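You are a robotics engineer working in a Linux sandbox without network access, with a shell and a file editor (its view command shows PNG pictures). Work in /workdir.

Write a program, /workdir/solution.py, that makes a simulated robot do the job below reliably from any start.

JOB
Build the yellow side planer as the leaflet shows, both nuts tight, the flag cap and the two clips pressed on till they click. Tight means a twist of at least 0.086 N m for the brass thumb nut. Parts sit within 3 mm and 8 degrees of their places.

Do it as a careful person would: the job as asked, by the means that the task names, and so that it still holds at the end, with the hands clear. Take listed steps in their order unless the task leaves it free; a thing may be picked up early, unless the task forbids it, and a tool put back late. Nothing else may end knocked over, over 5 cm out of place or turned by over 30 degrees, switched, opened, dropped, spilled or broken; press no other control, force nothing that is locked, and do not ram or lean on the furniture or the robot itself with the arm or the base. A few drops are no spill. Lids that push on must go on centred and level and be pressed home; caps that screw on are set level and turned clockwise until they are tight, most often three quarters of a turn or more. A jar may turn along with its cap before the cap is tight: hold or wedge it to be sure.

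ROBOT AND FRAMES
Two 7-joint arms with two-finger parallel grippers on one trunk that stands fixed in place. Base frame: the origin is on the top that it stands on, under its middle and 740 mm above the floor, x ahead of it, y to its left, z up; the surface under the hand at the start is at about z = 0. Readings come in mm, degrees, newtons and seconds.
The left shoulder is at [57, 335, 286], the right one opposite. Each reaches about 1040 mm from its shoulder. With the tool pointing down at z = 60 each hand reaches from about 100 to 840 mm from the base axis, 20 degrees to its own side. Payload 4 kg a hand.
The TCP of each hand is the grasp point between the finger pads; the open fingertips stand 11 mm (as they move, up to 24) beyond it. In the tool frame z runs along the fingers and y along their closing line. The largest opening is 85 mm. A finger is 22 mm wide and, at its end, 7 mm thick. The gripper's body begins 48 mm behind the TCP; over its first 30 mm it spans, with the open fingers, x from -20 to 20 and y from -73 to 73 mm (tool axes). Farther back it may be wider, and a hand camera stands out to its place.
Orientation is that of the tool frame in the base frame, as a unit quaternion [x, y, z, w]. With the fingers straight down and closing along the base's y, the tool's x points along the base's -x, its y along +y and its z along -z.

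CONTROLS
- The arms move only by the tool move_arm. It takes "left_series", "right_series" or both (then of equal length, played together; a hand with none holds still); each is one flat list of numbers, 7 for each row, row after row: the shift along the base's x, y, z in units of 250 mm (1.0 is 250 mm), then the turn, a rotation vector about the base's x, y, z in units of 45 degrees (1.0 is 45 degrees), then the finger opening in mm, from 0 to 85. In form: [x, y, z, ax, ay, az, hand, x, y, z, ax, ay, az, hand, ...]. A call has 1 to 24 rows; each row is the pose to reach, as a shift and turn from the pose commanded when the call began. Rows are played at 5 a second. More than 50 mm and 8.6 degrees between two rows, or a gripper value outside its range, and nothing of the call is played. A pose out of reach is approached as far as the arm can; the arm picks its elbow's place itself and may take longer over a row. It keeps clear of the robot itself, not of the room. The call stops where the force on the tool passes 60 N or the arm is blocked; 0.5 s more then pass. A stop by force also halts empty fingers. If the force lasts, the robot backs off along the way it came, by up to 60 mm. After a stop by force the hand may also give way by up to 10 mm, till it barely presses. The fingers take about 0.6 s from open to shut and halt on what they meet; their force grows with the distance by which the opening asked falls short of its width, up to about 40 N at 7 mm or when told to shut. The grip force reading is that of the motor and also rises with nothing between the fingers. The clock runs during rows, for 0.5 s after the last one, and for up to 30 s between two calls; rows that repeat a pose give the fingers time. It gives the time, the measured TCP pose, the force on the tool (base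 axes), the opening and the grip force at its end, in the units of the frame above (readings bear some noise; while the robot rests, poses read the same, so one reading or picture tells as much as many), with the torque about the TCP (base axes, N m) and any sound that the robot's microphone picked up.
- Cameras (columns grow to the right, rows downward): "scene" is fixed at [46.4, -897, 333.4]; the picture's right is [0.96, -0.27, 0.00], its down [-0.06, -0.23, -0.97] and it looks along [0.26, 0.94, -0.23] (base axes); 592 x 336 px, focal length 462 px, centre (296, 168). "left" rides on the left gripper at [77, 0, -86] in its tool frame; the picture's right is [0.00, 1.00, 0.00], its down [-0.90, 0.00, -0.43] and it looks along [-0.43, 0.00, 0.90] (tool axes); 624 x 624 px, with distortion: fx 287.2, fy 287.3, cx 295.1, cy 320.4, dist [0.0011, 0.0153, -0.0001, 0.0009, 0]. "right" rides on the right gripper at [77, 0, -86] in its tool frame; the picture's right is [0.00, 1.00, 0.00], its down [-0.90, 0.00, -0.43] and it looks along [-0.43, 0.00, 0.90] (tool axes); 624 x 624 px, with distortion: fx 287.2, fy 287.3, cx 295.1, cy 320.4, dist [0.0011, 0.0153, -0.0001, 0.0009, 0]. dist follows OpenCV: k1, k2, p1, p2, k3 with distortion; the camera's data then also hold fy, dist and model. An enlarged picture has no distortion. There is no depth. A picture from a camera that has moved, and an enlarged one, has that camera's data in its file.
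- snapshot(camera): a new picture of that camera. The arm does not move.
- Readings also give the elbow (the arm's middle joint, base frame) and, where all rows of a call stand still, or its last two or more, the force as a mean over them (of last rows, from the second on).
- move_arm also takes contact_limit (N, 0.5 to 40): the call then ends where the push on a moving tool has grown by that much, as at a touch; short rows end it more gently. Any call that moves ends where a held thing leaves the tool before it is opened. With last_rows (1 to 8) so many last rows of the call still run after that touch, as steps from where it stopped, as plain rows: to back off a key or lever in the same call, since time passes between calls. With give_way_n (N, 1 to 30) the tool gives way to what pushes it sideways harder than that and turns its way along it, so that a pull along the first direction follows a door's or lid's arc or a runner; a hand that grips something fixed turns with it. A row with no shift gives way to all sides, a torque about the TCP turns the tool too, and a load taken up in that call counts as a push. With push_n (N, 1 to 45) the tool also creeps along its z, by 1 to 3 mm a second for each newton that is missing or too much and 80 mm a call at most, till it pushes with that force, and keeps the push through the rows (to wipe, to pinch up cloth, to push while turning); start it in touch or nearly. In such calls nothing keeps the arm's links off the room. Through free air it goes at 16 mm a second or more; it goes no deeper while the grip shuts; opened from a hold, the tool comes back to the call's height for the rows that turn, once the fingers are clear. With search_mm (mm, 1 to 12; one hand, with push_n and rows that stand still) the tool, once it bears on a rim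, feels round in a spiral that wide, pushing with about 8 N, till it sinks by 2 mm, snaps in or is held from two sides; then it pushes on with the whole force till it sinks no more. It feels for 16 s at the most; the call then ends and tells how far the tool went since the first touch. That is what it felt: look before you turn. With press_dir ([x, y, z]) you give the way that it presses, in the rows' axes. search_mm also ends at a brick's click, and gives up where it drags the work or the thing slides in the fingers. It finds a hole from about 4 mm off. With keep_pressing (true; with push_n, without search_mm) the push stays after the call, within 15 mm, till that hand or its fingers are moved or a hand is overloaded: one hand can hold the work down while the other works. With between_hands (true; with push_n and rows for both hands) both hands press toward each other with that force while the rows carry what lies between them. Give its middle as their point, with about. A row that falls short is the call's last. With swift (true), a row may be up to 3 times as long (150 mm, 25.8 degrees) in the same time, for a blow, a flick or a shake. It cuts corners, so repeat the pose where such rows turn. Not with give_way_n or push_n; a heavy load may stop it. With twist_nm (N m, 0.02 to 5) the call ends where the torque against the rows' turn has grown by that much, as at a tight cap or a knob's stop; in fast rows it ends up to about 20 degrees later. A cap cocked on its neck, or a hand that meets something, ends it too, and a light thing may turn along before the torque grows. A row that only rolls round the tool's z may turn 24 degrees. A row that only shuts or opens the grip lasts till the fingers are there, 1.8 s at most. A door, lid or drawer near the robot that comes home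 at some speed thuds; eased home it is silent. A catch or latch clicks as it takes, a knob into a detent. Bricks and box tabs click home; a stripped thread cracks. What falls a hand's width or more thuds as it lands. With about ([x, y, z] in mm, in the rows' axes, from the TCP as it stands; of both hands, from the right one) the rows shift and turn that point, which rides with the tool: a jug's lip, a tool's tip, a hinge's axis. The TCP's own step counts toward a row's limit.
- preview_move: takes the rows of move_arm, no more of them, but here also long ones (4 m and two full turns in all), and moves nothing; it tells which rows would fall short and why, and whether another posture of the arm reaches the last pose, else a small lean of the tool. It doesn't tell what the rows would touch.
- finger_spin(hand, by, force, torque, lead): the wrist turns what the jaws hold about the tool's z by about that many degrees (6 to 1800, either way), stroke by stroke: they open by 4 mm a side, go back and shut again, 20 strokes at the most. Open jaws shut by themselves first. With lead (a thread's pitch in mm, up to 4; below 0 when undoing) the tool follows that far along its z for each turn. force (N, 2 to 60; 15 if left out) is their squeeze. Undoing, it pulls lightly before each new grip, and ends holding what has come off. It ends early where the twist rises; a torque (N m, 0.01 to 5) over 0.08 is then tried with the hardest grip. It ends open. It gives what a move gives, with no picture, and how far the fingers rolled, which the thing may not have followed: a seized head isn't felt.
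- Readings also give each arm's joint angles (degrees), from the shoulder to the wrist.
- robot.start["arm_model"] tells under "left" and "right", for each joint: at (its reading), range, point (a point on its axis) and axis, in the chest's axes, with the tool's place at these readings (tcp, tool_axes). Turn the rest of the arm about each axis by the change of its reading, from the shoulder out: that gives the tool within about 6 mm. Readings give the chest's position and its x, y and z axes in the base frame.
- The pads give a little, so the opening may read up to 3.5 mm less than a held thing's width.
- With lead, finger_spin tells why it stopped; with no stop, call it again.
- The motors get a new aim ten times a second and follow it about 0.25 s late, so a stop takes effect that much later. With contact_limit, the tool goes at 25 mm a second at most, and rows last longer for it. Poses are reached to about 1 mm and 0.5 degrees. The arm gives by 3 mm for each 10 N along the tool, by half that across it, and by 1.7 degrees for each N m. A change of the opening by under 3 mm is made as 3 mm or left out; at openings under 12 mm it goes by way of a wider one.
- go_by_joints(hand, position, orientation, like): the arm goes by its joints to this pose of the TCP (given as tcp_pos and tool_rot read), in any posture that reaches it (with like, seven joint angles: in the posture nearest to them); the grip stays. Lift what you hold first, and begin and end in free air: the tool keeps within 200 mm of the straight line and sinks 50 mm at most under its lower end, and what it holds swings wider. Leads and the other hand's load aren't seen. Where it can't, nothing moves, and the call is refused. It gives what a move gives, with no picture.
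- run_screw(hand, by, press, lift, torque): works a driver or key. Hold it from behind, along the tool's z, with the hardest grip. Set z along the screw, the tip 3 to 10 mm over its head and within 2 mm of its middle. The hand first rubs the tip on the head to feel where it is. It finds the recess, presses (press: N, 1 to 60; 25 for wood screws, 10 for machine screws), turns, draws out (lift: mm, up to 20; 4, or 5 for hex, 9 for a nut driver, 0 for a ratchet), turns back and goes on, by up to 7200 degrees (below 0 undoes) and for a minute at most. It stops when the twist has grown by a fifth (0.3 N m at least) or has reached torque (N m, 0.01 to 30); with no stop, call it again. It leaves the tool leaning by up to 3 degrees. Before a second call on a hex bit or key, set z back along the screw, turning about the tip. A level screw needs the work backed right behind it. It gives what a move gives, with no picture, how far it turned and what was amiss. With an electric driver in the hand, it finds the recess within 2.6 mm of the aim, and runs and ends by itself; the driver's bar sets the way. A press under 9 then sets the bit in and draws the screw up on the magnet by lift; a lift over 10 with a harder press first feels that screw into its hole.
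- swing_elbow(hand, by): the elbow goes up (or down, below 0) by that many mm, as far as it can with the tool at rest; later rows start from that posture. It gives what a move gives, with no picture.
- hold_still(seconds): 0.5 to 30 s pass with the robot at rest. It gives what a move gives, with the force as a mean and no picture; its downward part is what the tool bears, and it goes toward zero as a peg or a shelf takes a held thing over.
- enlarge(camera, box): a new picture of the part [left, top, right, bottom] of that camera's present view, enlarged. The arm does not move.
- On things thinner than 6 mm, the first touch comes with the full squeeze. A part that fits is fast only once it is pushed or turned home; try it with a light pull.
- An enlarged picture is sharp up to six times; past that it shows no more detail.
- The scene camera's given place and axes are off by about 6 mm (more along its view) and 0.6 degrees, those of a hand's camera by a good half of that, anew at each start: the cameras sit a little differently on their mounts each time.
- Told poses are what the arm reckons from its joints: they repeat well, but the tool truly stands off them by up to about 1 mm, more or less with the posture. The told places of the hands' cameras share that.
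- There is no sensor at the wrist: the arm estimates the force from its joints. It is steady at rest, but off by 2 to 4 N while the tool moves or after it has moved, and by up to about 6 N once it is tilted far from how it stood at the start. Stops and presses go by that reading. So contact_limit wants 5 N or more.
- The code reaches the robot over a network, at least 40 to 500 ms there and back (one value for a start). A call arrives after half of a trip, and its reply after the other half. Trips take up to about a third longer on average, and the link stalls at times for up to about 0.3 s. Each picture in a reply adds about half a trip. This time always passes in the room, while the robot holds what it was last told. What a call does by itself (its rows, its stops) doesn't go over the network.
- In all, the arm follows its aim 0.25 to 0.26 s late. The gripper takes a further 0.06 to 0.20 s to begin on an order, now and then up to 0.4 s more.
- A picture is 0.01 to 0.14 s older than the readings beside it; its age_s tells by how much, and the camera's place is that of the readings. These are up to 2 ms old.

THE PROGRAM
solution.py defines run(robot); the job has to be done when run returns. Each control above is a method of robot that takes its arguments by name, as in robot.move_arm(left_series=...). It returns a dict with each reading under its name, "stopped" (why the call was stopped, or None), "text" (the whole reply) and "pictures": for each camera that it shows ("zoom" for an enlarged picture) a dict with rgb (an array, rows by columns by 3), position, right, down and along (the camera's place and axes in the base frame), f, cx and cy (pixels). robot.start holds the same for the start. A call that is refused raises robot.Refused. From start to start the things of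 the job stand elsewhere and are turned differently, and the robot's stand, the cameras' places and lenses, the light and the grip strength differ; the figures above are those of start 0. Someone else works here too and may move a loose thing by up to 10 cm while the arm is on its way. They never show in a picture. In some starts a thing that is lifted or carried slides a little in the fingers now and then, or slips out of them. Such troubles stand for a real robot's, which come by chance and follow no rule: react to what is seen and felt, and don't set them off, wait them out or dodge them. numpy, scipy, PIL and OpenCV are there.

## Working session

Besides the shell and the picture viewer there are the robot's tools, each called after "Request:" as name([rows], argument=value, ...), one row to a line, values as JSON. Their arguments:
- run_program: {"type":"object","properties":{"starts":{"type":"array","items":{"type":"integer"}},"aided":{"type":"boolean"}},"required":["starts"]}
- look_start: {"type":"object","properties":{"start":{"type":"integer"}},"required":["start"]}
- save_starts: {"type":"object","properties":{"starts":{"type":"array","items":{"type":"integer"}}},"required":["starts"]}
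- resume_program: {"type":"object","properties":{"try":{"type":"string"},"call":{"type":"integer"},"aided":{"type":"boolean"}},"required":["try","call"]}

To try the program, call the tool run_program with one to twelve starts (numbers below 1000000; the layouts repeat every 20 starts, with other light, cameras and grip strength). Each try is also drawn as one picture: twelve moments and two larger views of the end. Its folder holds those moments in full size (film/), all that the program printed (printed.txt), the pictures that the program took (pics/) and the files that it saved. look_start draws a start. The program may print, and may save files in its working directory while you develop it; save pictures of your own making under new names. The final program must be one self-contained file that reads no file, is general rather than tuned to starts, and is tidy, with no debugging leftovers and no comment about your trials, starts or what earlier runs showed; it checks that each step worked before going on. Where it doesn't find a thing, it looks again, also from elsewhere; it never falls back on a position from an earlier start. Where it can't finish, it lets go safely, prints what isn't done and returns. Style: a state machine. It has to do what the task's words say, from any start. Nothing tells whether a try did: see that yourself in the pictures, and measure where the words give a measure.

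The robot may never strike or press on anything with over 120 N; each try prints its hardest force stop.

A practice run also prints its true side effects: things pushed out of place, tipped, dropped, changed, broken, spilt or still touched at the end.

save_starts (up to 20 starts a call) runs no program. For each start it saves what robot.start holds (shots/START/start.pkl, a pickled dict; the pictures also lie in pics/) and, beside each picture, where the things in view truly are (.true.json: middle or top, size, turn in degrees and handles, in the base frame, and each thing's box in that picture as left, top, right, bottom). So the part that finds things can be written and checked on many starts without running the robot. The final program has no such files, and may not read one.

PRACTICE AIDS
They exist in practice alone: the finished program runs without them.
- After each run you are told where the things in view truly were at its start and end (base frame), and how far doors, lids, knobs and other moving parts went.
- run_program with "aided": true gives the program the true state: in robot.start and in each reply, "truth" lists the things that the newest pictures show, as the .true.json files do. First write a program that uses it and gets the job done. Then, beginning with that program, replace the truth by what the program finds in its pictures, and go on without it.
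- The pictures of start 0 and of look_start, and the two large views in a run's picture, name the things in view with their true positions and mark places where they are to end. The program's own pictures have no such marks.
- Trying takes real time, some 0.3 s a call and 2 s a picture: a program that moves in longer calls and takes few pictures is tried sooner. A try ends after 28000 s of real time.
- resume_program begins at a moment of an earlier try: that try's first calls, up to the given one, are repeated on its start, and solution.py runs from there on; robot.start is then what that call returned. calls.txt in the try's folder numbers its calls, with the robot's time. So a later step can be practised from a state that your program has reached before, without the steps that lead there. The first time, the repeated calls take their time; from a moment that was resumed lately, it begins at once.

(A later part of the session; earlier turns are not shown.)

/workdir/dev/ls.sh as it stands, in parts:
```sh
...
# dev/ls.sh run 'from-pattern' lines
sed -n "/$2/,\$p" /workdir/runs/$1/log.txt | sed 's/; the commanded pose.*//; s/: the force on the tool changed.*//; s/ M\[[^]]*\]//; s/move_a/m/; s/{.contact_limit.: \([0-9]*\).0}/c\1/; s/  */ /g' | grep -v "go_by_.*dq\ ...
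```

Request:
run_program(starts=[103,114,115,116,119,100,101,104,105,107,108,110])

```text
start 103: the program ran to its end; ended at 1219 s after 507 calls; force stops 0; side effects: none; picture: runs/031_start103/film.png
truly, at the start (base frame, mm): ballast slug middle [336.0, 299.0, 27.0], turned -156.0 degrees; ballast slug middle [204.0, 254.0, 27.0], turned 26.0 degrees; ballast slug middle [167.0, 241.0, 27.0], turned 103.0 degrees; short foam float middle [285.0, 300.0, 27.0], turned -90.0 degrees; long foam float middle [285.0, 180.0, 27.0], turned -90.0 degrees; planer cover middle [405.0, 205.0, 33.0], turned -90.0 degrees; tow arm middle [436.0, -162.0, 48.0], turned -98.0 degrees; tail bracket middle [441.0, -310.0, 34.0], turned 43.0 degrees; strike flag middle [326.0, -294.0, 31.0], turned -180.0 degrees; red release clip middle [149.0, -71.0, 18.0], turned -95.0 degrees; blue release clip middle [221.0, -340.0, 25.0], turned -23.0 degrees; brass thumb nut middle [397.0, -144.0, 25.0], turned -143.0 degrees; brass thumb nut middle [204.0, -145.0, 25.0], turned 1.0 degrees; flag cap middle [277.0, -267.0, 24.0], turned 136.0 degrees; planer leaflet middle [574.0, -44.0, 133.0], turned -90.0 degrees; planer hull middle [280.0, -40.0, 39.0], turned -90.0 degrees
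truly, at the end (base frame, mm): ballast slug middle [247.0, -128.0, 31.0], turned -154.0 degrees; ballast slug middle [249.0, -28.0, 31.0], turned 28.0 degrees; ballast slug middle [250.0, 22.0, 31.0], turned 101.0 degrees; short foam float middle [295.0, 26.0, 31.0], turned -1.0 degrees; long foam float middle [292.0, -76.0, 31.0], turned -91.0 degrees; planer cover middle [281.0, -39.0, 47.0], turned -91.0 degrees; tow arm middle [295.0, 10.0, 74.0], turned -92.0 degrees; tail bracket middle [292.0, -129.0, 60.0], turned -91.0 degrees; strike flag middle [341.0, -79.0, 48.0], turned -91.0 degrees; red release clip middle [295.0, 29.0, 116.0], turned -91.0 degrees; blue release clip middle [292.0, -111.0, 88.0], turned 89.0 degrees; brass thumb nut middle [294.0, -9.0, 57.0], turned -167.0 degrees; brass thumb nut middle [291.0, -147.0, 57.0], turned -19.0 degrees; flag cap middle [288.0, -59.0, 60.0], turned 143.0 degrees
GRASP: the left arm was stopped: stopped in row 4 (left hand): the held thing left the tool; the commanded pose is now the measured one
The planer is built.
calls 507 pics 164 real 2180s cpu 99s

start 114: the program ran to its end; ended at 1488 s after 563 calls; force stops 0; side effects: none; picture: runs/031_start114/film.png
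truly, at the start (base frame, mm): ballast slug middle [201.0, 190.0, 9.0], turned 79.0 degrees; ballast slug middle [164.0, 233.0, 9.0], turned 23.0 degrees; short foam float middle [223.0, 243.0, 27.0], turned 86.0 degrees; long foam float middle [318.0, 178.0, 27.0], turned 93.0 degrees; planer cover middle [455.0, 205.0, 33.0], turned -90.0 degrees; tow arm middle [416.0, 19.0, 48.0], turned 99.0 degrees; tail bracket middle [345.0, -382.0, 34.0], turned -177.0 degrees; strike flag middle [376.0, -294.0, 31.0], turned -180.0 degrees; red release clip middle [187.0, -208.0, 8.0], turned -108.0 degrees; blue release clip middle [184.0, -371.0, 7.0], turned 96.0 degrees; brass thumb nut middle [404.0, -107.0, 25.0], turned 91.0 degrees; brass thumb nut middle [231.0, -307.0, 25.0], turned -27.0 degrees; planer leaflet middle [628.0, -53.0, 133.0], turned -90.0 degrees; planer hull middle [330.0, -40.0, 39.0], turned -90.0 degrees; planer project board middle [360.0, -40.0, 14.0], turned -90.0 degrees
truly, at the end (base frame, mm): long foam float middle [343.0, -76.0, 31.0], turned 88.0 degrees; planer cover middle [330.0, -39.0, 47.0], turned -91.0 degrees; tow arm middle [344.0, 10.0, 74.0], turned -92.0 degrees; tail bracket middle [341.0, -129.0, 60.0], turned -92.0 degrees; strike flag middle [391.0, -79.0, 48.0], turned -92.0 degrees; red release clip middle [345.0, 29.0, 116.0], turned -92.0 degrees; blue release clip middle [342.0, -111.0, 88.0], turned -91.0 degrees; brass thumb nut middle [344.0, -9.0, 57.0], turned 29.0 degrees; brass thumb nut middle [340.0, -147.0, 57.0], turned -46.0 degrees
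GRASP: the fingers did not shut on the short foam float
CARRY: the right arm was stopped: stopped in row 4 (right hand): the held thing left the tool; the commanded pose is now the measured one
CARRY: the left arm was stopped: stopped in row 5 (left hand): the held thing left the tool; the commanded pose is now the measured one
The planer is built.
calls 563 pics 180 real 2421s cpu 134s

start 115: the program ran to its end; ended at 2292 s after 677 calls; force stops 0; side effects: none; picture: runs/031_start115/film.png
truly, at the start (base frame, mm): ballast slug middle [176.0, 277.0, 7.0], turned 89.0 degrees; ballast slug middle [389.0, 199.0, 27.0], turned 11.0 degrees; ballast slug middle [182.0, 345.0, 9.0], turned 175.0 degrees; ballast slug middle [336.0, 189.0, 27.0], turned -43.0 degrees; short foam float middle [269.0, 341.0, 27.0], turned 178.0 degrees; long foam float middle [164.0, 202.0, 19.0], turned -180.0 degrees; planer cover middle [455.0, 255.0, 33.0], turned -90.0 degrees; tow arm middle [414.0, -148.0, 48.0], turned 166.0 degrees; tail bracket middle [493.0, -359.0, 34.0], turned -13.0 degrees; strike flag middle [377.0, -244.0, 31.0], turned -180.0 degrees; red release clip middle [316.0, -238.0, 25.0], turned -62.0 degrees; blue release clip middle [269.0, -303.0, 25.0], turned 23.0 degrees; brass thumb nut middle [491.0, -87.0, 25.0], turned -112.0 degrees; brass thumb nut middle [259.0, -17.0, 25.0], turned -84.0 degrees; flag cap middle [177.0, -78.0, 7.0], turned -85.0 degrees; planer leaflet middle [629.0, 43.0, 133.0], turned -90.0 degrees
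truly, at the end (base frame, mm): ballast slug middle [297.0, -78.0, 31.0], turned 6.0 degrees; ballast slug middle [298.0, -28.0, 31.0], turned -51.0 degrees; short foam float middle [345.0, 76.0, 31.0], turned -92.0 degrees; long foam float middle [342.0, -26.0, 31.0], turned -91.0 degrees; planer cover middle [330.0, 11.0, 47.0], turned -91.0 degrees; tow arm middle [344.0, 59.0, 74.0], turned -92.0 degrees; tail bracket middle [341.0, -80.0, 60.0], turned -91.0 degrees; strike flag middle [391.0, -29.0, 47.0], turned -92.0 degrees; red release clip middle [316.0, -238.0, 25.0], turned -62.0 degrees; blue release clip middle [270.0, -303.0, 25.0], turned 23.0 degrees; brass thumb nut middle [344.0, 41.0, 57.0], turned -126.0 degrees; brass thumb nut middle [341.0, -97.0, 57.0], turned -95.0 degrees
GRASP: the fingers did not shut on the flag cap
CHOOSE: no flag cap is to be seen
CHOOSE: no flag cap is to be seen
CHOOSE: no flag cap is to be seen
CHOOSE: no flag cap is to be seen
Not done: flag cap, red clip, blue clip
calls 677 pics 250 real 3359s cpu 274s

start 116: the program ran to its end; ended at 2287 s after 727 calls; force stops 0; side effects: none; picture: runs/031_start116/film.png
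truly, at the start (base frame, mm): ballast slug middle [168.0, 35.0, 27.0], turned 159.0 degrees; ballast slug middle [334.0, 193.0, 27.0], turned -134.0 degrees; ballast slug middle [116.0, 182.0, 9.0], turned 83.0 degrees; ballast slug middle [111.0, 60.0, 9.0], turned 175.0 degrees; short foam float middle [137.0, 126.0, 18.0], turned 175.0 degrees; long foam float middle [249.0, 178.0, 27.0], turned 124.0 degrees; planer cover middle [405.0, 105.0, 33.0], turned -90.0 degrees; tow arm middle [434.0, -148.0, 48.0], turned 25.0 degrees; tail bracket middle [305.0, -518.0, 34.0], turned -17.0 degrees; strike flag middle [327.0, -394.0, 31.0], turned -180.0 degrees; red release clip middle [148.0, -240.0, 7.0], turned 15.0 degrees; blue release clip middle [233.0, -517.0, 25.0], turned -123.0 degrees; brass thumb nut middle [393.0, -85.0, 25.0], turned 159.0 degrees; flag cap middle [213.0, -199.0, 24.0], turned -47.0 degrees; planer leaflet middle [577.0, -128.0, 133.0], turned -89.0 degrees; planer project board middle [310.0, -140.0, 14.0], turned -90.0 degrees
truly, at the end (base frame, mm): ballast slug middle [250.0, -180.0, 31.0], turned -138.0 degrees; planer cover middle [281.0, -140.0, 47.0], turned -89.0 degrees; tow arm middle [293.0, -91.0, 74.0], turned -90.0 degrees; tail bracket middle [296.0, -230.0, 60.0], turned -92.0 degrees; strike flag middle [343.0, -178.0, 48.0], turned -89.0 degrees; red release clip middle [293.0, -72.0, 116.0], turned -89.0 degrees; blue release clip middle [296.0, -212.0, 88.0], turned -89.0 degrees; brass thumb nut middle [293.0, -109.0, 57.0], turned 139.0 degrees; brass thumb nut middle [296.0, -247.0, 57.0], turned 20.0 degrees; flag cap middle [289.0, -160.0, 60.0], turned -51.0 degrees
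GRASP: the fingers did not shut on the long foam float
GRASP: the fingers did not shut on the red clip
== NO PLAN red clip 22s
CHOOSE: the red clip lies where no hand can take it
== NO PLAN red clip 24s
CHOOSE: the red clip lies where no hand can take it
== NO PLAN red clip 25s
CHOOSE: the red clip lies where no hand can take it
== NO PLAN red clip 24s
CHOOSE: the red clip lies where no hand can take it
The planer is built.
calls 727 pics 237 real 3596s cpu 257s

start 119: the program ran to its end; ended at 1202 s after 474 calls; force stops 0; side effects: none; picture: runs/031_start119/film.png
truly, at the start (base frame, mm): ballast slug middle [265.0, 272.0, 27.0], turned 165.0 degrees; ballast slug middle [385.0, 152.0, 27.0], turned -79.0 degrees; ballast slug middle [212.0, 236.0, 27.0], turned -95.0 degrees; ballast slug middle [150.0, 172.0, 9.0], turned 117.0 degrees; short foam float middle [342.0, 294.0, 27.0], turned -128.0 degrees; long foam float middle [335.0, 180.0, 27.0], turned -90.0 degrees; planer cover middle [455.0, 205.0, 33.0], turned -90.0 degrees; tow arm middle [456.0, -219.0, 48.0], turned 156.0 degrees; tail bracket middle [467.0, -351.0, 34.0], turned 54.0 degrees; strike flag middle [376.0, -294.0, 31.0], turned -180.0 degrees; red release clip middle [218.0, -307.0, 25.0], turned -29.0 degrees; blue release clip middle [223.0, -386.0, 25.0], turned 46.0 degrees; brass thumb nut middle [398.0, 35.0, 25.0], turned -92.0 degrees; brass thumb nut middle [184.0, -133.0, 7.0], turned 137.0 degrees; flag cap middle [157.0, -201.0, 6.0], turned -60.0 degrees; planer leaflet middle [628.0, -52.0, 133.0], turned -89.0 degrees
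truly, at the end (base frame, mm): ballast slug middle [299.0, -29.0, 31.0], turned 164.0 degrees; ballast slug middle [299.0, -129.0, 31.0], turned -77.0 degrees; ballast slug middle [299.0, 21.0, 31.0], turned -97.0 degrees; short foam float middle [343.0, 26.0, 31.0], turned -90.0 degrees; long foam float middle [343.0, -76.0, 31.0], turned -90.0 degrees; planer cover middle [330.0, -39.0, 47.0], turned -90.0 degrees; tow arm middle [343.0, 10.0, 74.0], turned -89.0 degrees; tail bracket middle [343.0, -129.0, 60.0], turned -89.0 degrees; strike flag middle [392.0, -78.0, 48.0], turned -91.0 degrees; red release clip middle [343.0, 29.0, 116.0], turned 89.0 degrees; blue release clip middle [343.0, -110.0, 88.0], turned -90.0 degrees; brass thumb nut middle [344.0, -147.0, 57.0], turned -122.0 degrees; brass thumb nut middle [344.0, -9.0, 57.0], turned 165.0 degrees; flag cap middle [338.0, -59.0, 60.0], turned -60.0 degrees
CARRY: the left arm was stopped: stopped in row 17 (left hand): the held thing left the tool; the commanded pose is now the measured one
The planer is built.
calls 474 pics 141 real 2100s cpu 63s

start 100: the program ran to its end; ended at 1212 s after 448 calls; force stops 0; side effects: none; picture: runs/031_start100/film.png
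truly, at the start (base frame, mm): ballast slug middle [163.0, 206.0, 9.0], turned -47.0 degrees; ballast slug middle [190.0, 150.0, 9.0], turned -174.0 degrees; ballast slug middle [196.0, 221.0, 9.0], turned 10.0 degrees; ballast slug middle [282.0, 214.0, 27.0], turned 62.0 degrees; short foam float middle [335.0, 300.0, 27.0], turned -90.0 degrees; long foam float middle [335.0, 180.0, 27.0], turned -90.0 degrees; planer cover middle [448.0, 211.0, 33.0], turned 89.0 degrees; tow arm middle [472.0, -8.0, 48.0], turned -37.0 degrees; tail bracket middle [494.0, -303.0, 34.0], turned 35.0 degrees; strike flag middle [377.0, -294.0, 31.0], turned -180.0 degrees; red release clip middle [214.0, -39.0, 25.0], turned 115.0 degrees; blue release clip middle [284.0, -398.0, 25.0], turned 159.0 degrees; brass thumb nut middle [413.0, -118.0, 25.0], turned -86.0 degrees; brass thumb nut middle [212.0, -125.0, 25.0], turned 117.0 degrees; flag cap middle [152.0, -14.0, 6.0], turned 167.0 degrees; planer leaflet middle [638.0, -43.0, 133.0], turned -90.0 degrees
truly, at the end (base frame, mm): ballast slug middle [299.0, -80.0, 31.0], turned 61.0 degrees; short foam float middle [343.0, 25.0, 31.0], turned -90.0 degrees; long foam float middle [343.0, -77.0, 31.0], turned -90.0 degrees; planer cover middle [330.0, -41.0, 47.0], turned -90.0 degrees; tow arm middle [342.0, 8.0, 74.0], turned -86.0 degrees; tail bracket middle [344.0, -131.0, 60.0], turned -90.0 degrees; strike flag middle [391.0, -79.0, 48.0], turned -90.0 degrees; red release clip middle [341.0, 27.0, 116.0], turned 90.0 degrees; blue release clip middle [343.0, -112.0, 88.0], turned -90.0 degrees; brass thumb nut middle [343.0, -148.0, 57.0], turned -100.0 degrees; brass thumb nut middle [343.0, -10.0, 57.0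], turned 116.0 degrees; flag cap middle [338.0, -61.0, 60.0], turned 169.0 degrees
GRASP: the fingers did not shut on the cover
The planer is built.
calls 448 pics 141 real 2106s cpu 68s

start 101: the program ran to its end; ended at 1348 s after 546 calls; force stops 0; side effects: none; picture: runs/031_start101/film.png
truly, at the start (base frame, mm): ballast slug middle [319.0, 222.0, 27.0], turned -146.0 degrees; ballast slug middle [382.0, 238.0, 27.0], turned 179.0 degrees; ballast slug middle [272.0, 219.0, 27.0], turned -54.0 degrees; ballast slug middle [387.0, 270.0, 27.0], turned 113.0 degrees; short foam float middle [335.0, 350.0, 27.0], turned -90.0 degrees; long foam float middle [167.0, 275.0, 9.0], turned -108.0 degrees; planer cover middle [455.0, 255.0, 33.0], turned -90.0 degrees; tow arm middle [465.0, -63.0, 48.0], turned 58.0 degrees; tail bracket middle [509.0, -350.0, 34.0], turned 93.0 degrees; strike flag middle [377.0, -244.0, 31.0], turned -180.0 degrees; red release clip middle [198.0, -248.0, 18.0], turned -97.0 degrees; blue release clip middle [167.0, -292.0, 7.0], turned -87.0 degrees; brass thumb nut middle [415.0, 44.0, 25.0], turned 72.0 degrees; brass thumb nut middle [195.0, -57.0, 7.0], turned -10.0 degrees; flag cap middle [200.0, -132.0, 6.0], turned -107.0 degrees; planer leaflet middle [627.0, 0.0, 133.0], turned -89.0 degrees
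truly, at the end (base frame, mm): ballast slug middle [299.0, 22.0, 31.0], turned -140.0 degrees; ballast slug middle [299.0, -79.0, 31.0], turned 177.0 degrees; ballast slug middle [300.0, 71.0, 31.0], turned -53.0 degrees; ballast slug middle [299.0, -29.0, 31.0], turned 107.0 degrees; short foam float middle [344.0, 76.0, 31.0], turned -90.0 degrees; planer cover middle [330.0, 11.0, 47.0], turned -90.0 degrees; tow arm middle [343.0, 59.0, 74.0], turned -91.0 degrees; tail bracket middle [343.0, -79.0, 60.0], turned -90.0 degrees; strike flag middle [392.0, -27.0, 48.0], turned -90.0 degrees; red release clip middle [343.0, 79.0, 116.0], turned -91.0 degrees; blue release clip middle [343.0, -61.0, 88.0], turned -90.0 degrees; brass thumb nut middle [343.0, 41.0, 57.0], turned 61.0 degrees; brass thumb nut middle [343.0, -97.0, 57.0], turned -37.0 degrees; flag cap middle [338.0, -9.0, 60.0], turned -107.0 degrees
APPROACH: the thumb nut is not where it was seen
The planer is built.
calls 546 pics 172 real 2317s cpu 79s

start 104: the program ran to its end; ended at 1210 s after 489 calls; force stops 0; side effects: none; picture: runs/031_start104/film.png
truly, at the start (base frame, mm): ballast slug middle [168.0, 150.0, 9.0], turned -2.0 degrees; ballast slug middle [273.0, 238.0, 27.0], turned 59.0 degrees; ballast slug middle [211.0, 276.0, 27.0], turned -62.0 degrees; ballast slug middle [152.0, 217.0, 9.0], turned -84.0 degrees; short foam float middle [335.0, 300.0, 27.0], turned -90.0 degrees; long foam float middle [335.0, 180.0, 27.0], turned -90.0 degrees; planer cover middle [455.0, 205.0, 33.0], turned -90.0 degrees; tow arm middle [321.0, -199.0, 48.0], turned -4.0 degrees; tail bracket middle [315.0, -346.0, 34.0], turned -60.0 degrees; strike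 flag middle [377.0, -294.0, 31.0], turned -180.0 degrees; red release clip middle [178.0, -275.0, 7.0], turned 137.0 degrees; blue release clip middle [193.0, -380.0, 16.0], turned -117.0 degrees; brass thumb nut middle [400.0, 11.0, 25.0], turned -171.0 degrees; brass thumb nut middle [224.0, -164.0, 25.0], turned -176.0 degrees; flag cap middle [245.0, -196.0, 24.0], turned -54.0 degrees; planer hull middle [330.0, -40.0, 39.0], turned -90.0 degrees
truly, at the end (base frame, mm): ballast slug middle [297.0, -128.0, 31.0], turned 0.0 degrees; ballast slug middle [298.0, -78.0, 31.0], turned 49.0 degrees; ballast slug middle [300.0, 22.0, 31.0], turned -62.0 degrees; ballast slug middle [299.0, -28.0, 31.0], turned -89.0 degrees; short foam float middle [344.0, 26.0, 31.0], turned -91.0 degrees; long foam float middle [342.0, -76.0, 31.0], turned -91.0 degrees; planer cover middle [330.0, -38.0, 47.0], turned -91.0 degrees; tow arm middle [345.0, 10.0, 74.0], turned -93.0 degrees; tail bracket middle [342.0, -129.0, 60.0], turned -94.0 degrees; strike flag middle [391.0, -78.0, 48.0], turned -91.0 degrees; red release clip middle [346.0, 29.0, 116.0], turned -91.0 degrees; blue release clip middle [343.0, -111.0, 88.0], turned 89.0 degrees; brass thumb nut middle [344.0, -9.0, 57.0], turned -115.0 degrees; brass thumb nut middle [341.0, -147.0, 57.0], turned 159.0 degrees
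GRASP: the fingers did not shut on the slug
APPROACH: the blue clip is not where it was seen
The planer is built.
calls 489 pics 151 real 2218s cpu 84s

start 105: the program ran to its end; ended at 2010 s after 624 calls; force stops 0; side effects: none; picture: runs/031_start105/film.png
truly, at the start (base frame, mm): ballast slug middle [384.0, 283.0, 27.0], turned 97.0 degrees; ballast slug middle [180.0, 300.0, 9.0], turned -161.0 degrees; ballast slug middle [355.0, 204.0, 27.0], turned -2.0 degrees; ballast slug middle [242.0, 319.0, 27.0], turned 128.0 degrees; short foam float middle [151.0, 186.0, 9.0], turned 10.0 degrees; long foam float middle [258.0, 198.0, 27.0], turned -179.0 degrees; planer cover middle [455.0, 255.0, 33.0], turned -90.0 degrees; tow arm middle [479.0, -161.0, 48.0], turned -73.0 degrees; tail bracket middle [494.0, -247.0, 34.0], turned -165.0 degrees; strike flag middle [376.0, -244.0, 31.0], turned -180.0 degrees; red release clip middle [237.0, -49.0, 25.0], turned -130.0 degrees; blue release clip middle [149.0, -337.0, 7.0], turned 162.0 degrees; brass thumb nut middle [448.0, -18.0, 25.0], turned 57.0 degrees; brass thumb nut middle [183.0, -94.0, 7.0], turned -51.0 degrees; flag cap middle [201.0, -247.0, 6.0], turned -35.0 degrees; planer hull middle [330.0, 10.0, 39.0], turned -90.0 degrees
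truly, at the end (base frame, mm): ballast slug middle [299.0, -31.0, 31.0], turned 101.0 degrees; ballast slug middle [299.0, -81.0, 31.0], turned 4.0 degrees; long foam float middle [343.0, -28.0, 31.0], turned -90.0 degrees; planer cover middle [330.0, 9.0, 47.0], turned -90.0 degrees; tow arm middle [342.0, 58.0, 74.0], turned -88.0 degrees; tail bracket middle [343.0, -81.0, 60.0], turned -90.0 degrees; strike flag middle [376.0, -244.0, 31.0], turned -180.0 degrees; red release clip middle [237.0, -49.0, 25.0], turned -130.0 degrees; blue release clip middle [149.0, -337.0, 7.0], turned 162.0 degrees; brass thumb nut middle [343.0, 40.0, 57.0], turned 40.0 degrees; brass thumb nut middle [343.0, -98.0, 60.0], turned 178.0 degrees
CARRY: the left arm was stopped: stopped in row 5 (left hand): the held thing left the tool; the commanded pose is now the measured one
GRASP: the left arm was stopped: stopped in row 1 (left hand): the held thing left the tool; the commanded pose is now the measured one
SCREW: the hand met something as it turned the nut
APPROACH: the thumb nut is not where it was seen
== NO PLAN thumb nut 9s
CHOOSE: the thumb nut lies where no hand can take it
== NO PLAN thumb nut 7s
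CHOOSE: the thumb nut lies where no hand can take it
== NO PLAN thumb nut 9s
CHOOSE: the thumb nut lies where no hand can take it
CHOOSE: no thumb nut is to be seen
== NO PLAN thumb nut 9s
CHOOSE: the thumb nut lies where no hand can take it
Not done: thumb nut, flag, flag cap, red clip, blue clip
calls 624 pics 261 real 2704s cpu 250s

start 107: the program ran to its end; ended at 1051 s after 449 calls; force stops 0; side effects: none; picture: runs/031_start107/film.png
truly, at the start (base frame, mm): ballast slug middle [291.0, 239.0, 27.0], turned -79.0 degrees; ballast slug middle [340.0, 195.0, 27.0], turned 29.0 degrees; ballast slug middle [218.0, 271.0, 27.0], turned -70.0 degrees; ballast slug middle [166.0, 181.0, 9.0], turned -9.0 degrees; short foam float middle [172.0, 343.0, 9.0], turned -144.0 degrees; long foam float middle [333.0, 335.0, 27.0], turned 103.0 degrees; planer cover middle [455.0, 255.0, 33.0], turned -90.0 degrees; tow arm middle [425.0, -44.0, 48.0], turned 56.0 degrees; tail bracket middle [499.0, -284.0, 34.0], turned -17.0 degrees; strike flag middle [377.0, -244.0, 31.0], turned -180.0 degrees; red release clip middle [168.0, -31.0, 7.0], turned 112.0 degrees; blue release clip middle [288.0, -330.0, 25.0], turned -81.0 degrees; brass thumb nut middle [492.0, -129.0, 25.0], turned -7.0 degrees; brass thumb nut middle [173.0, 87.0, 7.0], turned 119.0 degrees; flag cap middle [214.0, -10.0, 24.0], turned -63.0 degrees; planer leaflet middle [636.0, -6.0, 133.0], turned -90.0 degrees
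truly, at the end (base frame, mm): ballast slug middle [299.0, 22.0, 31.0], turned -75.0 degrees; ballast slug middle [297.0, -78.0, 31.0], turned 35.0 degrees; long foam float middle [342.0, -26.0, 31.0], turned 89.0 degrees; planer cover middle [330.0, 11.0, 47.0], turned -91.0 degrees; tow arm middle [343.0, 60.0, 74.0], turned -90.0 degrees; tail bracket middle [341.0, -79.0, 60.0], turned -90.0 degrees; strike flag middle [390.0, -29.0, 48.0], turned -92.0 degrees; red release clip middle [343.0, 79.0, 116.0], turned 90.0 degrees; blue release clip middle [341.0, -61.0, 88.0], turned -91.0 degrees; brass thumb nut middle [344.0, 41.0, 57.0], turned -30.0 degrees; brass thumb nut middle [341.0, -97.0, 57.0], turned 102.0 degrees
The planer is built.
calls 449 pics 134 real 1922s cpu 61s

start 108: the program ran to its end; ended at 1262 s after 496 calls; force stops 0; side effects: none; picture: runs/031_start108/film.png
truly, at the start (base frame, mm): ballast slug middle [277.0, 286.0, 27.0], turned -90.0 degrees; ballast slug middle [173.0, 262.0, 9.0], turned -23.0 degrees; ballast slug middle [152.0, 202.0, 9.0], turned 142.0 degrees; ballast slug middle [223.0, 281.0, 27.0], turned 178.0 degrees; short foam float middle [335.0, 300.0, 27.0], turned -90.0 degrees; long foam float middle [335.0, 180.0, 27.0], turned -90.0 degrees; planer cover middle [455.0, 205.0, 33.0], turned -90.0 degrees; tow arm middle [414.0, -159.0, 48.0], turned 98.0 degrees; tail bracket middle [298.0, -414.0, 34.0], turned 129.0 degrees; strike flag middle [376.0, -294.0, 31.0], turned -180.0 degrees; red release clip middle [251.0, -254.0, 25.0], turned -35.0 degrees; blue release clip middle [160.0, -380.0, 8.0], turned 131.0 degrees; brass thumb nut middle [325.0, -220.0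, 25.0], turned -90.0 degrees; brass thumb nut middle [173.0, -204.0, 7.0], turned -178.0 degrees; flag cap middle [236.0, 22.0, 24.0], turned -148.0 degrees; planer hull middle [330.0, -40.0, 39.0], turned -90.0 degrees
truly, at the end (base frame, mm): ballast slug middle [300.0, -130.0, 31.0], turned -86.0 degrees; ballast slug middle [299.0, 20.0, 31.0], turned -16.0 degrees; ballast slug middle [299.0, -80.0, 31.0], turned 143.0 degrees; ballast slug middle [299.0, -30.0, 31.0], turned -177.0 degrees; short foam float middle [342.0, 25.0, 31.0], turned -90.0 degrees; long foam float middle [343.0, -78.0, 31.0], turned -90.0 degrees; planer cover middle [330.0, -40.0, 47.0], turned -90.0 degrees; tow arm middle [343.0, 8.0, 74.0], turned -90.0 degrees; tail bracket middle [344.0, -131.0, 60.0], turned -92.0 degrees; strike flag middle [392.0, -79.0, 48.0], turned -90.0 degrees; red release clip middle [343.0, 28.0, 116.0], turned 91.0 degrees; blue release clip middle [344.0, -112.0, 88.0], turned -90.0 degrees; brass thumb nut middle [343.0, -10.0, 57.0], turned -107.0 degrees; brass thumb nut middle [344.0, -148.0, 57.0], turned 161.0 degrees; flag cap middle [338.0, -60.0, 60.0], turned -141.0 degrees
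The planer is built.
calls 496 pics 153 real 2221s cpu 79s

start 110: the program ran to its end; ended at 1369 s after 518 calls; force stops 0; side effects: none; picture: runs/031_start110/film.png
truly, at the start (base frame, mm): ballast slug middle [193.0, 242.0, 9.0], turned 179.0 degrees; ballast slug middle [201.0, 349.0, 9.0], turned -37.0 degrees; ballast slug middle [236.0, 338.0, 27.0], turned -180.0 degrees; ballast slug middle [201.0, 286.0, 9.0], turned 171.0 degrees; short foam float middle [306.0, 331.0, 27.0], turned 9.0 degrees; long foam float middle [321.0, 233.0, 27.0], turned -90.0 degrees; planer cover middle [450.0, 287.0, 33.0], turned 84.0 degrees; tow arm middle [487.0, 41.0, 48.0], turned 88.0 degrees; tail bracket middle [309.0, -314.0, 34.0], turned 81.0 degrees; strike flag middle [376.0, -244.0, 31.0], turned -180.0 degrees; red release clip middle [259.0, -56.0, 25.0], turned 140.0 degrees; blue release clip middle [199.0, -363.0, 8.0], turned -102.0 degrees; brass thumb nut middle [443.0, -76.0, 25.0], turned -27.0 degrees; brass thumb nut middle [261.0, -93.0, 25.0], turned -96.0 degrees; flag cap middle [182.0, -262.0, 6.0], turned 73.0 degrees; planer hull middle [330.0, 10.0, 39.0], turned -90.0 degrees
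truly, at the end (base frame, mm): ballast slug middle [299.0, -30.0, 31.0], turned 180.0 degrees; ballast slug middle [299.0, 20.0, 31.0], turned -46.0 degrees; ballast slug middle [299.0, -80.0, 31.0], turned -168.0 degrees; ballast slug middle [299.0, 70.0, 31.0], turned 180.0 degrees; short foam float middle [344.0, 75.0, 31.0], turned 90.0 degrees; long foam float middle [344.0, -28.0, 31.0], turned -90.0 degrees; planer cover middle [330.0, 9.0, 47.0], turned -90.0 degrees; tow arm middle [343.0, 58.0, 74.0], turned -90.0 degrees; tail bracket middle [343.0, -81.0, 60.0], turned -90.0 degrees; strike flag middle [392.0, -29.0, 48.0], turned -90.0 degrees; red release clip middle [343.0, 77.0, 116.0], turned -91.0 degrees; blue release clip middle [343.0, -62.0, 88.0], turned 90.0 degrees; brass thumb nut middle [343.0, 40.0, 57.0], turned -39.0 degrees; brass thumb nut middle [343.0, -98.0, 57.0], turned -135.0 degrees; flag cap middle [338.0, -11.0, 60.0], turned 79.0 degrees
The planer is built.
calls 518 pics 147 real 2332s cpu 104s
```

```bash
cd /workdir && grep -h KEYS runs/031_start103/log.txt; grep -n "flag cap\|^[A-Z_]*: \|single" runs/031_start115/log.txt | cut -c1-175 | head -50; echo; awk '/^\[INSERT/{n++} 1' runs/031_start105/log.txt | sed -n '/CARRY: the left/,$p' | grep -v "id#\|go_by" | sed 's/; the commanded pose.*//; s/ M\[[^]]*\]//; s/  */ /g' | grep -n "" | sed -n '/SCREW #/,$p' | tail -n +1 | grep -B14 -A14 "SCREW: the hand" | cut -c1-210
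```

```text
KEYS ['stopped', 'text', 'fingers rolled', 'strokes', 'pictures'] 1
30:   id#29 flag cap[176.6 -77.3   6.8] up[-1.  0. -0.] s0.64 f0.71 v1.00 w1.46 1.8s
38:   id#38 flag cap[178.3 -78.5   6.8] up[-1.  0. -0.] s0.82 f0.72 v1.00 w1.64 1.7s
44:   id#46 flag cap[177.9 -78.4   6. ] up[ 0. -0.  1.] s0.53 f0.63 v1.00 w1.44 1.8s
50:   id#53 flag cap[176.2 -77.6   6. ] up[-0. -0.  1.] s0.48 f0.68 v1.00 w1.38 UNSURE 1.5s
53:   id#57 flag cap[177.7 -78.3   6.9] up[-1.  0.  0.] s0.59 f0.74 v1.00 w1.46 1.6s
56:   id#61 flag cap[173.7 -76.7   6. ] up[-0. -0.  1.] s0.52 f0.65 v1.00 w1.41 1.7s
59:   id#65 flag cap[178.6 -76.9   6. ] up[0. 0. 1.] s0.53 f0.65 v1.00 w1.42 1.6s
220:   single long foam [164.5 202.3  17.9] up[ 0.  -0.2  1. ] s0.93 f0.88 v1.00 w2.18 -> pair 0.6s
536:== flag cap[178.3 -78.5   6.8] up[-1.  0. -0.] l c0.8 lean 1/0 w14/26 g0.2 VIA [443.9 235.2  25. ] up[-1.  0.  0.]  7s
542:   confirm#412 flag cap[178.  -76.6   6.7] up[-1. -0. -0.] s0.88 f0.78 v1.00 w2.09 d[-0.3  2.  -0.1 -0.   0.1 -0.5]
561:== flag cap[449.9 235.1  25.1] up[-1.  0.  0.] l c0.7 lean 0/0 w14/26 g0.0 VIA [443.9 235.2  25. ] up[-1.  0.  0.]  4s
564:   confirm#426 flag cap[450.3 235.4  24.9] up[-1. -0. -0.] s0.88 f0.77 v1.00 w2.10 d[ 0.4  0.3 -0.1  0.   0.1 -0.4]
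582:== flag cap[449.9 235.1  25.1] up[-1.  0.  0.] l c0.9 lean 10/10 w14/26 g0.2 VIA [443.9 235.2  25. ] up[-1.  0.  0.]  4s
587:   confirm#441 flag cap[448.8 235.4  24.9] up[-1. -0. -0.] s0.85 f0.80 v1.00 w2.15 d[-1.1  0.3 -0.2  0.   0.  -0.4]
605:== flag cap[449.9 235.1  25.1] up[-1.  0.  0.] l c1.1 lean 10/10 w14/26 g0.2 VIA [444.7 232.2  25. ] up[-1.  0.  0.]  3s
610:   confirm#456 flag cap[450.  235.5  25. ] up[-1.  0. -0.] s0.84 f0.76 v1.00 w2.01 d[ 0.1  0.3 -0.1 -0.   0.   0.4]
628:== flag cap[449.9 235.1  25.1] up[-1.  0.  0.] l c6.1 lean 36/53 w14/38 g1.2 VIA [449.9 235.1  18. ] up[0. 0. 1.] skew 11s
633:   confirm#471 flag cap[450.9 235.5  25. ] up[-1.  0. -0.] s0.87 f0.79 v1.00 w1.95 d[ 0.9  0.3 -0.1 -0.   0.   0.2]
652:== flag cap[450.  325.1  25.1] up[-1.  0.  0.] l c5.7 lean 53/37 w14/26 g0.9 VIA [450.  235.1  18. ] up[0. 0. 1.]  6s
656:   confirm#486 flag cap[454.1 320.8  24.9] up[-1. -0. -0.] s0.88 f0.83 v1.00 w1.98 d[  6.2  -6.3  -0.2   0.   -0.  -26.9]
658:== flag cap[454.1 320.8  24.9] up[-1. -0. -0.] r c7.1 lean 53/37 w14/26 g0.9 VIA [449.9 235.2  18. ] up[0. 0. 1.]  2s
664:   confirm#491 flag cap[454.  321.1  24.8] up[-1.  0. -0.] s0.86 f0.82 v1.00 w2.09 d[-0.2  0.4 -0.1  0.  -0.   0.8]
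671:GRASP: the fingers did not shut on the flag cap
685:   id#510 flag cap[629.2 284.3   6. ] up[ 0. -0.  1.] s0.59 f0.66 v1.00 w1.08 UNSURE 2.7s
711:   surveyed; missing {'flag cap': 1} clutter 1
713:CHOOSE: no flag cap is to be seen
726:   id#556 flag cap[629.3 284.1   6. ] up[0. 0. 1.] s0.63 f0.66 v1.00 w1.12 UNSURE 2.6s
748:   surveyed; missing {'flag cap': 1} clutter 1
750:CHOOSE: no flag cap is to be seen
763:   id#598 flag cap[629. 284.   6.] up[ 0. -0.  1.] s0.58 f0.64 v1.00 w1.06 UNSURE 2.7s
789:   surveyed; missing {'flag cap': 1} clutter 1
791:CHOOSE: no flag cap is to be seen
804:   id#644 flag cap[629.4 284.1   6. ] up[0. 0. 1.] s0.62 f0.65 v1.00 w1.10 UNSURE 2.6s
830:   surveyed; missing {'flag cap': 1} clutter 1
832:CHOOSE: no flag cap is to be seen
835:Not done: flag cap, red clip, blue clip

298: feel#307 hit d[ 0.8 -0.8 11. -0.3 -0.3 0.1] F[-1.3 -2.8 -0.5]
299: inhand#308 d[-0.6 -0.1 -0.5 -0. 0.2 0. ] s0.91 n110 w17.8 0.1s
300: #309 t762 move_a1 l {'push_n': 12, 'search_mm': 4, 'press_dir': [0, 0, -1]} p[342.9 -97.4 83.7] F[-0.5 -0.2 -1. ] w17.0 g32.6 the left tool went since the first touch: [-2.1, 2.7, -3.8] | stopped in row 1 
301: inhand#310 d[-0.4 0. -0.4 0. 0.2 -0. ] s0.92 n101 w17.0 0.1s
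302: lower#310 ok h4.5 e0
303:[SCREW #310 t762]
304: #311 t764 move_a4 l p[343. -98.1 83.4] F[-3.1 -1.8 0.9] w18.1 g18.1 
305: #312 t766 move_a1 l p[343. -98.1 83.4] F[-2.3 -1.8 0.7] w24.1 g0.0 
306: #313 t767 move_a1 l p[ 343.8 -100. 82.2] F[-2. -0.9 0.2] w24.1 g0.1 
307: #314 t775 move_a24 l p[ 344. -100.1 81.7] F[-2.3 -2.1 -0.8] w24.1 g0.1 
308: #315 t784 move_a24 l p[ 344.3 -100. 80.9] F[-1.4 -2.1 -0.4] w24.1 g0.1 
309: #316 t793 move_a24 l p[ 344. -100.2 80.4] F[0.3 0.1 1. ] w24.1 g0.0 
310: #317 t802 move_a24 l p[ 344. -100.2 80.4] F[-0.5 -0.9 -1.4] w24.1 g0.0 
311: #318 t810 move_a24 l p[343.8 -98.6 79.6] F[-0.3 2.8 -0.9] w17.0 g3.8 stopped in row 22 (left hand): the held thing left the tool
312:SCREW: the hand met something as it turned the nut
313:[RECOVER #318 t810]
314:[SURVEY #318 t810]
315: #319 t812 move_a4 l p[343.9 -98.7 215.8] F[-1.6 -0.7 0. ] w24.1 g0.0 
316: #321 t824 move_a2 l p[284.3 149.8 395.2] F[ 0. -1.4 -1.7] w85.1 g0.1 
317: base#322 d[-0.2 1. -0.5 0. -0.1 -0.5] s0.93/0.93 n404
318: #327 t844 move_a2 r p[ 285.5 -280.1 396.7] F[-0.6 1.3 2.7] w85.1 g0.0 
319: surveyed; missing {} clutter 1
320:[CHOOSE #363 t984]
321:== thumb nut[ 392.4 -185.9 34.9] up[-1. 0. -0.] l c6.5 lean 40/53 w18/30 g1.2 VIA [451.6 249.6 18. ] up[0. 0. 1.] skew 3s
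322:[APPROACH #363 t984]
323: #366 t1003 move_a5 l p[ 379.2 -178.7 107.3] F[-2. -1.2 -2.3] w29.6 g0.1 
324: #368 t1005 move_a4 l p[ 333.1 -133.4 122.3] F[-2. -1.7 -2.1] w29.6 g0.0 
325: #370 t1007 move_a3 l p[ 378.9 -178.9 107.2] F[-1.4 -2.1 0.3] w29.6 g0.0 
326: single thumb nut[ 394.3 -188.5 43.4] up[-1. -0. -0.] s0.56 f0.39 v1.00 w0.94 UNSURE -> pair 7.3s
```

```bash
cd /workdir && awk '/#29[0-9] |#30[0-9] |#29[0-9]\b|INSERT #(29|30)/' runs/031_start105/log.txt | sed 's/; the commanded pose.*//; s/ M\[[^]]*\]//; s/  */ /g' | cut -c1-190; grep -n "base#\|seat#\|cal \|^== " runs/031_start105/log.txt | sed -n '/cover/,$p' | head -24 | cut -c1-150; grep "cal " runs/031_start105/log.txt;  sed -n '/SCREW: the hand/,$p' runs/031_start105/log.txt | grep "id#.*thumb\|^[A-Z]*: \|^==\|confirm" | cut -c1-150 | head -40
```

```text
 seat#290 thumb nut d[ 0.4 0.5 0.7 -0.1 0.6 0.1] s0.87/0.87 n136
[CHOOSE #290 t720]
[APPROACH #290 t720]
 #291 t723 move_a3 r p[343.4 40.2 218.1] F[-0.9 0.2 1.8] w26.3 g0.0 
 #292 t728 go_by_ r p[ 254. -559.1 526.3] F[-0.4 -0.7 0.8] w26.3 g0.2 dq[ 3.4 0.1 2.4 -0.6 0.7 0.5 -0.8] 
 #293 t733 go_by_ l p[183.3 -93.8 216.3] F[-1. 0.4 -0.9] w18.5 g0.1 dq[-0.2 -0.1 -0.8 -0.2 0.7 0.3 -0.8] 
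 #294 t734 move_a6 l p[183.7 -94.1 84.5] F[-2.5 -0.5 -1.7] w29.2 g0.0 
 confirm#295 thumb nut[183.7 -93.9 6.3] up[0. 0. 1.] s0.87 f0.89 v1.00 w2.19 d[-0.2 0. 0. -0. -0. 0.2]
[GRASP #295 t734]
 #296 t736 move_a1 l p[183.4 -93.1 74.4] F[ 0.3 -0.8 -0.4] w29.2 g0.0 
 #297 t739 move_a9 l {'contact_limit': 10.0} p[183.6 -94. 30.1] F[-2. -0.6 -1.1] w29.2 g0.0 
 feel#297 free d[ 0.5 0.1 0.1 0.1 -0.2 -0.1] F[-2. -0.6 -1.1]
 #298 t740 move_a1 l p[183.5 -93.8 29.8] F[-1.9 -0.5 -1.1] w17.8 g32.7 
 #299 t742 move_a4 l p[182.8 -94. 55.2] F[ 0.4 -1. -2.9] w17.8 g32.4 
[CARRY #299 t742]
 inhand#300 d[-0.1 0.1 -0.2 0. -0. 0. ] s0.95 n109 w17.8 0.1s
 #301 t745 move_a13 l p[343.7 -98.3 105. ] F[-3.2 -1.7 -2.1] w17.8 g32.7 
[INSERT #301 t745]
 base#302 d[ 0.1 -1.7 0.1 0.2 -0.2 0.2] s0.90/0.72 n258
 inhand#303 d[ 0. 0. -0.1 -0. -0.1 -0. ] s0.93 n110 w17.8 0.1s
 #304 t748 move_a3 l p[ 343.7 -100.4 94.2] F[-2. -0.8 -1.4] w17.8 g33.0 
 #305 t750 move_a6 l {'contact_limit': 8.0} p[343.5 -99.9 89.5] F[ 0. -0.5 -0.8] w17.8 g33.1 stopped in row 5 (left hand): the force on the tool changed by as much as was asked
 feel#305 hit d[-0.4 0.5 11.8 0.1 0.1 0.2] F[ 0. -0.5 -0.8]
 inhand#306 d[ 0. -0. -0.1 -0. -0.1 0. ] s0.95 n110 w17.8 0.1s
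 #307 t752 move_a4 l {'contact_limit': 18.0} p[ 344.7 -101.2 88.7] F[-1.3 -2.8 -0.5] w17.8 g33.5 stopped in row 4 (left hand): the force on the tool changed by as much as was asked
 feel#307 hit d[ 0.8 -0.8 11. -0.3 -0.3 0.1] F[-1.3 -2.8 -0.5]
 inhand#308 d[-0.6 -0.1 -0.5 -0. 0.2 0. ] s0.91 n110 w17.8 0.1s
 #309 t762 move_a1 l {'push_n': 12, 'search_mm': 4, 'press_dir': [0, 0, -1]} p[342.9 -97.4 83.7] F[-0.5 -0.2 -1. ] w17.0 g32.6 the left tool went since the first touch: [-2.1, 2.7, -3.8] | s
257:== cover[456.  254.2  33.5] up[ 0. -0.  1.] l c0.5 lean 0/0 w10/22 g0.0   0s
275:   base#195 d[-0.4  0.3  0.1  0.   0.   0.1] s0.99/0.99 n169
286:   seat#203 cover d[-0.1 -0.2 -1.1 -0.1 -0.1  0.1] s0.98/0.98 n240
288:== tow arm[ 479.4 -162.4   47.3] up[ 0. -0.  1.] r c0.0 lean 0/0 w12/24 g0.0   0s
305:   base#215 d[ 0.1  0.3 -1.  -0.  -0.   0. ] s0.98/0.98 n197
315:   seat#222 tow arm d[ 0.1  0.4  0.2 -0.  -0.2 -0.1] s0.98/0.98 n240
317:== tail brack[ 494.2 -248.8   32.9] up[ 0. -0.  1.] r c0.5 lean 0/0 w12/30 g0.0   0s
333:   base#233 d[ 0.5 -0.1 -1.2 -0.1 -0.   0. ] s0.97/0.97 n155
343:   seat#240 tail brack d[ 0.7 -0.   0.5 -0.2 -0.2 -0.2] s0.97/0.97 n245
345:== thumb nut[448.9 -18.6  24.3] up[0. 0. 1.] r c0.5 lean 0/0 w18/30 g0.2   3s
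361:   base#251 d[-0.8  0.  -1.3  0.2  0.   0. ] s0.98/0.98 n191
404:   base#289 d[ 0.6 -1.6 -1.   0.1  0.   0.6] s0.99/0.99 n252
405:   seat#290 thumb nut d[ 0.4  0.5  0.7 -0.1  0.6  0.1] s0.87/0.87 n136
407:== thumb nut[183.9 -93.9   6.3] up[-0.  0.  1.] l c0.3 lean 0/0 w18/30 g0.2   1s
424:   base#302 d[ 0.1 -1.7  0.1  0.2 -0.2  0.2] s0.90/0.72 n258
451:   base#322 d[-0.2  1.  -0.5  0.  -0.1 -0.5] s0.93/0.93 n404
485:== thumb nut[ 392.4 -185.9   34.9] up[-1.  0. -0.] l c6.5 lean 40/53 w18/30 g1.2 VIA [451.6 249.6  18. ] up[0. 0. 1.] skew 3s
500:   base#374 d[-0.2  1.1 -0.4  0.  -0.1 -0.5] s0.93/0.93 n405
532:== thumb nut[ 338.7 -128.    35.6] up[-1.  -0.  -0.3] r c1.4 lean 6/10 w18/30 g0.6 VIA [446.2 252.7  27. ] up[-1.  0.  0.]  6s
541:== NO PLAN thumb nut 9s
548:   base#423 d[-0.2  1.1 -0.5 -0.  -0.1 -0.5] s0.92/0.92 n405
581:== thumb nut[ 338.7 -128.1   35.5] up[-1.  -0.  -0.3] r c1.4 lean 7/10 w18/30 g0.6 VIA [446.2 252.7  27. ] up[-1.  0.  0.]  5s
590:== NO PLAN thumb nut 7s
597:   base#473 d[-0.2  0.9 -0.5  0.  -0.1 -0.5] s0.94/0.94 n404
   cal left [ 0.9 -3.1  0.5  0.1 -0.3  0.5] [330.2   9.8  19.3] yaw -0.11 s0.99 0.99
   cal right [-6.3  3.1  9.6 -0.2  0.1  0. ] [330.7  10.   20.2] yaw -0.20 s0.98 0.99
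SCREW: the hand met something as it turned the nut
   id#324 thumb nut[ 392.4 -185.9   34.9] up[-1.  0. -0.] s0.51 f0.81 v1.00 w1.53 0.8s
   id#329 thumb nut[ 316.8 -127.1   35.9] up[-1.   0.   0.2] s0.63 f0.54 v1.00 w1.36 1.0s
   id#330 thumb nut[ 338.6 -127.2   36.1] up[-1.  -0.   0.2] s0.57 f0.58 v1.00 w1.33 1.0s
   id#334 thumb nut[300.2  88.7  53.5] up[-1. -0. -0.] s0.25 f0.11 v1.00 w0.51 UNSURE 0.7s
   id#341 thumb nut[ 390.3 -174.8   34.4] up[-1.   0.   0.2] s0.45 f0.51 v1.00 w1.04 UNSURE 0.8s
   id#345 thumb nut[344.2 -99.4  56.9] up[-0. -0.  1.] s0.63 f0.93 v1.00 w1.13 UNSURE 0.9s
   id#346 thumb nut[300.2  75.7  53.5] up[-1. -0. -0.] s0.29 f0.08 v1.00 w0.39 UNSURE 0.5s
   id#347 thumb nut[ 389.6 -182.2   40.3] up[ 0.1 -0.1  1. ] s0.41 f0.44 v1.00 w0.96 UNSURE 0.9s
   id#351 thumb nut[324.4  43.5  53.5] up[-1.  0. -0.] s0.21 f0.59 v1.00 w0.90 UNSURE 1.0s
   id#352 thumb nut[ 391.3 -176.6   32.2] up[-0.7  0.   0.7] s0.43 f0.44 v0.97 w0.96 UNSURE 1.2s
   id#353 thumb nut[ 378.8 -265.8   35.9] up[-0.9 -0.   0.4] s0.37 f0.55 v1.00 w0.77 UNSURE 1.2s
   id#360 thumb nut[317.8 116.8  45.4] up[-1. -0. -0.] s0.37 f0.45 v0.50 w0.84 UNSURE 0.9s
== thumb nut[ 392.4 -185.9   34.9] up[-1.  0. -0.] l c6.5 lean 40/53 w18/30 g1.2 VIA [451.6 249.6  18. ] up[0. 0. 1.] skew 3s
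   confirm#370 thumb nut[ 394.3 -188.4   43.4] up[-1. -0. -0.] s0.42 f0.39 v1.00 w0.90 UNSURE d[-4.3  4.8  8.4 -0.5  0.5 99.8]
APPROACH: the thumb nut is not where it was seen
   id#376 thumb nut[ 393.4 -185.9   32.2] up[ 0.  0. -1.] s0.48 f0.79 v1.00 w1.56 UNSURE 0.9s
   id#380 thumb nut[ 338.7 -128.    35.6] up[-1.  -0.  -0.3] s0.59 f0.60 v1.00 w1.39 0.9s
   id#384 thumb nut[302.1  91.4  53.5] up[-1.  0. -0.] s0.22 f0.09 v1.00 w0.45 UNSURE 0.7s
   id#391 thumb nut[ 390.2 -174.3   33.6] up[-0.9 -0.  -0.4] s0.48 f0.53 v1.00 w1.11 UNSURE 0.9s
   id#395 thumb nut[344.5 -98.3  56.9] up[-0. -0.  1.] s0.65 f0.85 v1.00 w1.15 UNSURE 0.8s
   id#396 thumb nut[300.   76.3  53.5] up[-1. -0. -0.] s0.27 f0.07 v1.00 w0.37 UNSURE 0.5s
   id#400 thumb nut[295.  100.   50.9] up[ 0. -0.  1.] s0.27 f0.53 v1.00 w1.04 UNSURE 0.7s
   id#401 thumb nut[294.9  54.6  53.5] up[-1. -0. -0.] s0.37 f0.51 v1.00 w1.01 UNSURE 0.9s
   id#402 thumb nut[ 391.4 -172.1   34.1] up[-0.9  0.  -0.5] s0.47 f0.51 v1.00 w1.07 UNSURE 1.1s
   id#403 thumb nut[ 381.7 -270.4   34. ] up[-0.1 -0.4  0.9] s0.31 f0.57 v1.00 w0.78 UNSURE 1.1s
   id#410 thumb nut[333.8 130.9  46.7] up[-1.   0.  -0.3] s0.30 f0.40 v1.00 w0.74 UNSURE 0.9s
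== thumb nut[ 338.7 -128.    35.6] up[-1.  -0.  -0.3] r c1.4 lean 6/10 w18/30 g0.6 VIA [446.2 252.7  27. ] up[-1.  0.  0.]  6s
   confirm#419 thumb nut[ 344.7 -120.9   15.3] up[-1. -0. -0.] s0.76 f0.55 v0.53 w1.31 UNSURE d[ 12.1   1.2 -21.9 -11.8  11.9 -88.6]
== NO PLAN thumb nut 9s
CHOOSE: the thumb nut lies where no hand can take it
   id#425 thumb nut[ 393.3 -185.9   32.3] up[ 0.  0. -1.] s0.46 f0.79 v1.00 w1.54 UNSURE 0.6s
   id#430 thumb nut[ 338.7 -128.1   35.5] up[-1.  -0.  -0.3] s0.59 f0.57 v1.00 w1.34 0.8s
   id#434 thumb nut[302.8  91.6  53.5] up[-1. -0. -0.] s0.19 f0.10 v1.00 w0.42 UNSURE 0.5s
   id#441 thumb nut[ 390.4 -174.2   33.6] up[-0.9  0.  -0.4] s0.47 f0.54 v1.00 w1.09 UNSURE 0.7s
   id#442 thumb nut[ 381.  -270.5   35. ] up[-0. -0.  1.] s0.25 f0.51 v1.00 w0.73 UNSURE 0.6s
   id#446 thumb nut[344.4 -98.2  56.9] up[-0. -0.  1.] s0.67 f0.90 v1.00 w1.17 UNSURE 0.7s
   id#447 thumb nut[300.   76.4  53.5] up[-1.  0. -0.] s0.28 f0.08 v1.00 w0.39 UNSURE 0.4s
   id#451 thumb nut[295.2  99.7  50.9] up[0. 0. 1.] s0.29 f0.43 v1.00 w0.95 UNSURE 0.5s
   id#452 thumb nut[ 393.8 -171.9   34. ] up[-0.9  0.  -0.5] s0.48 f0.53 v1.00 w1.09 UNSURE 1.0s
```

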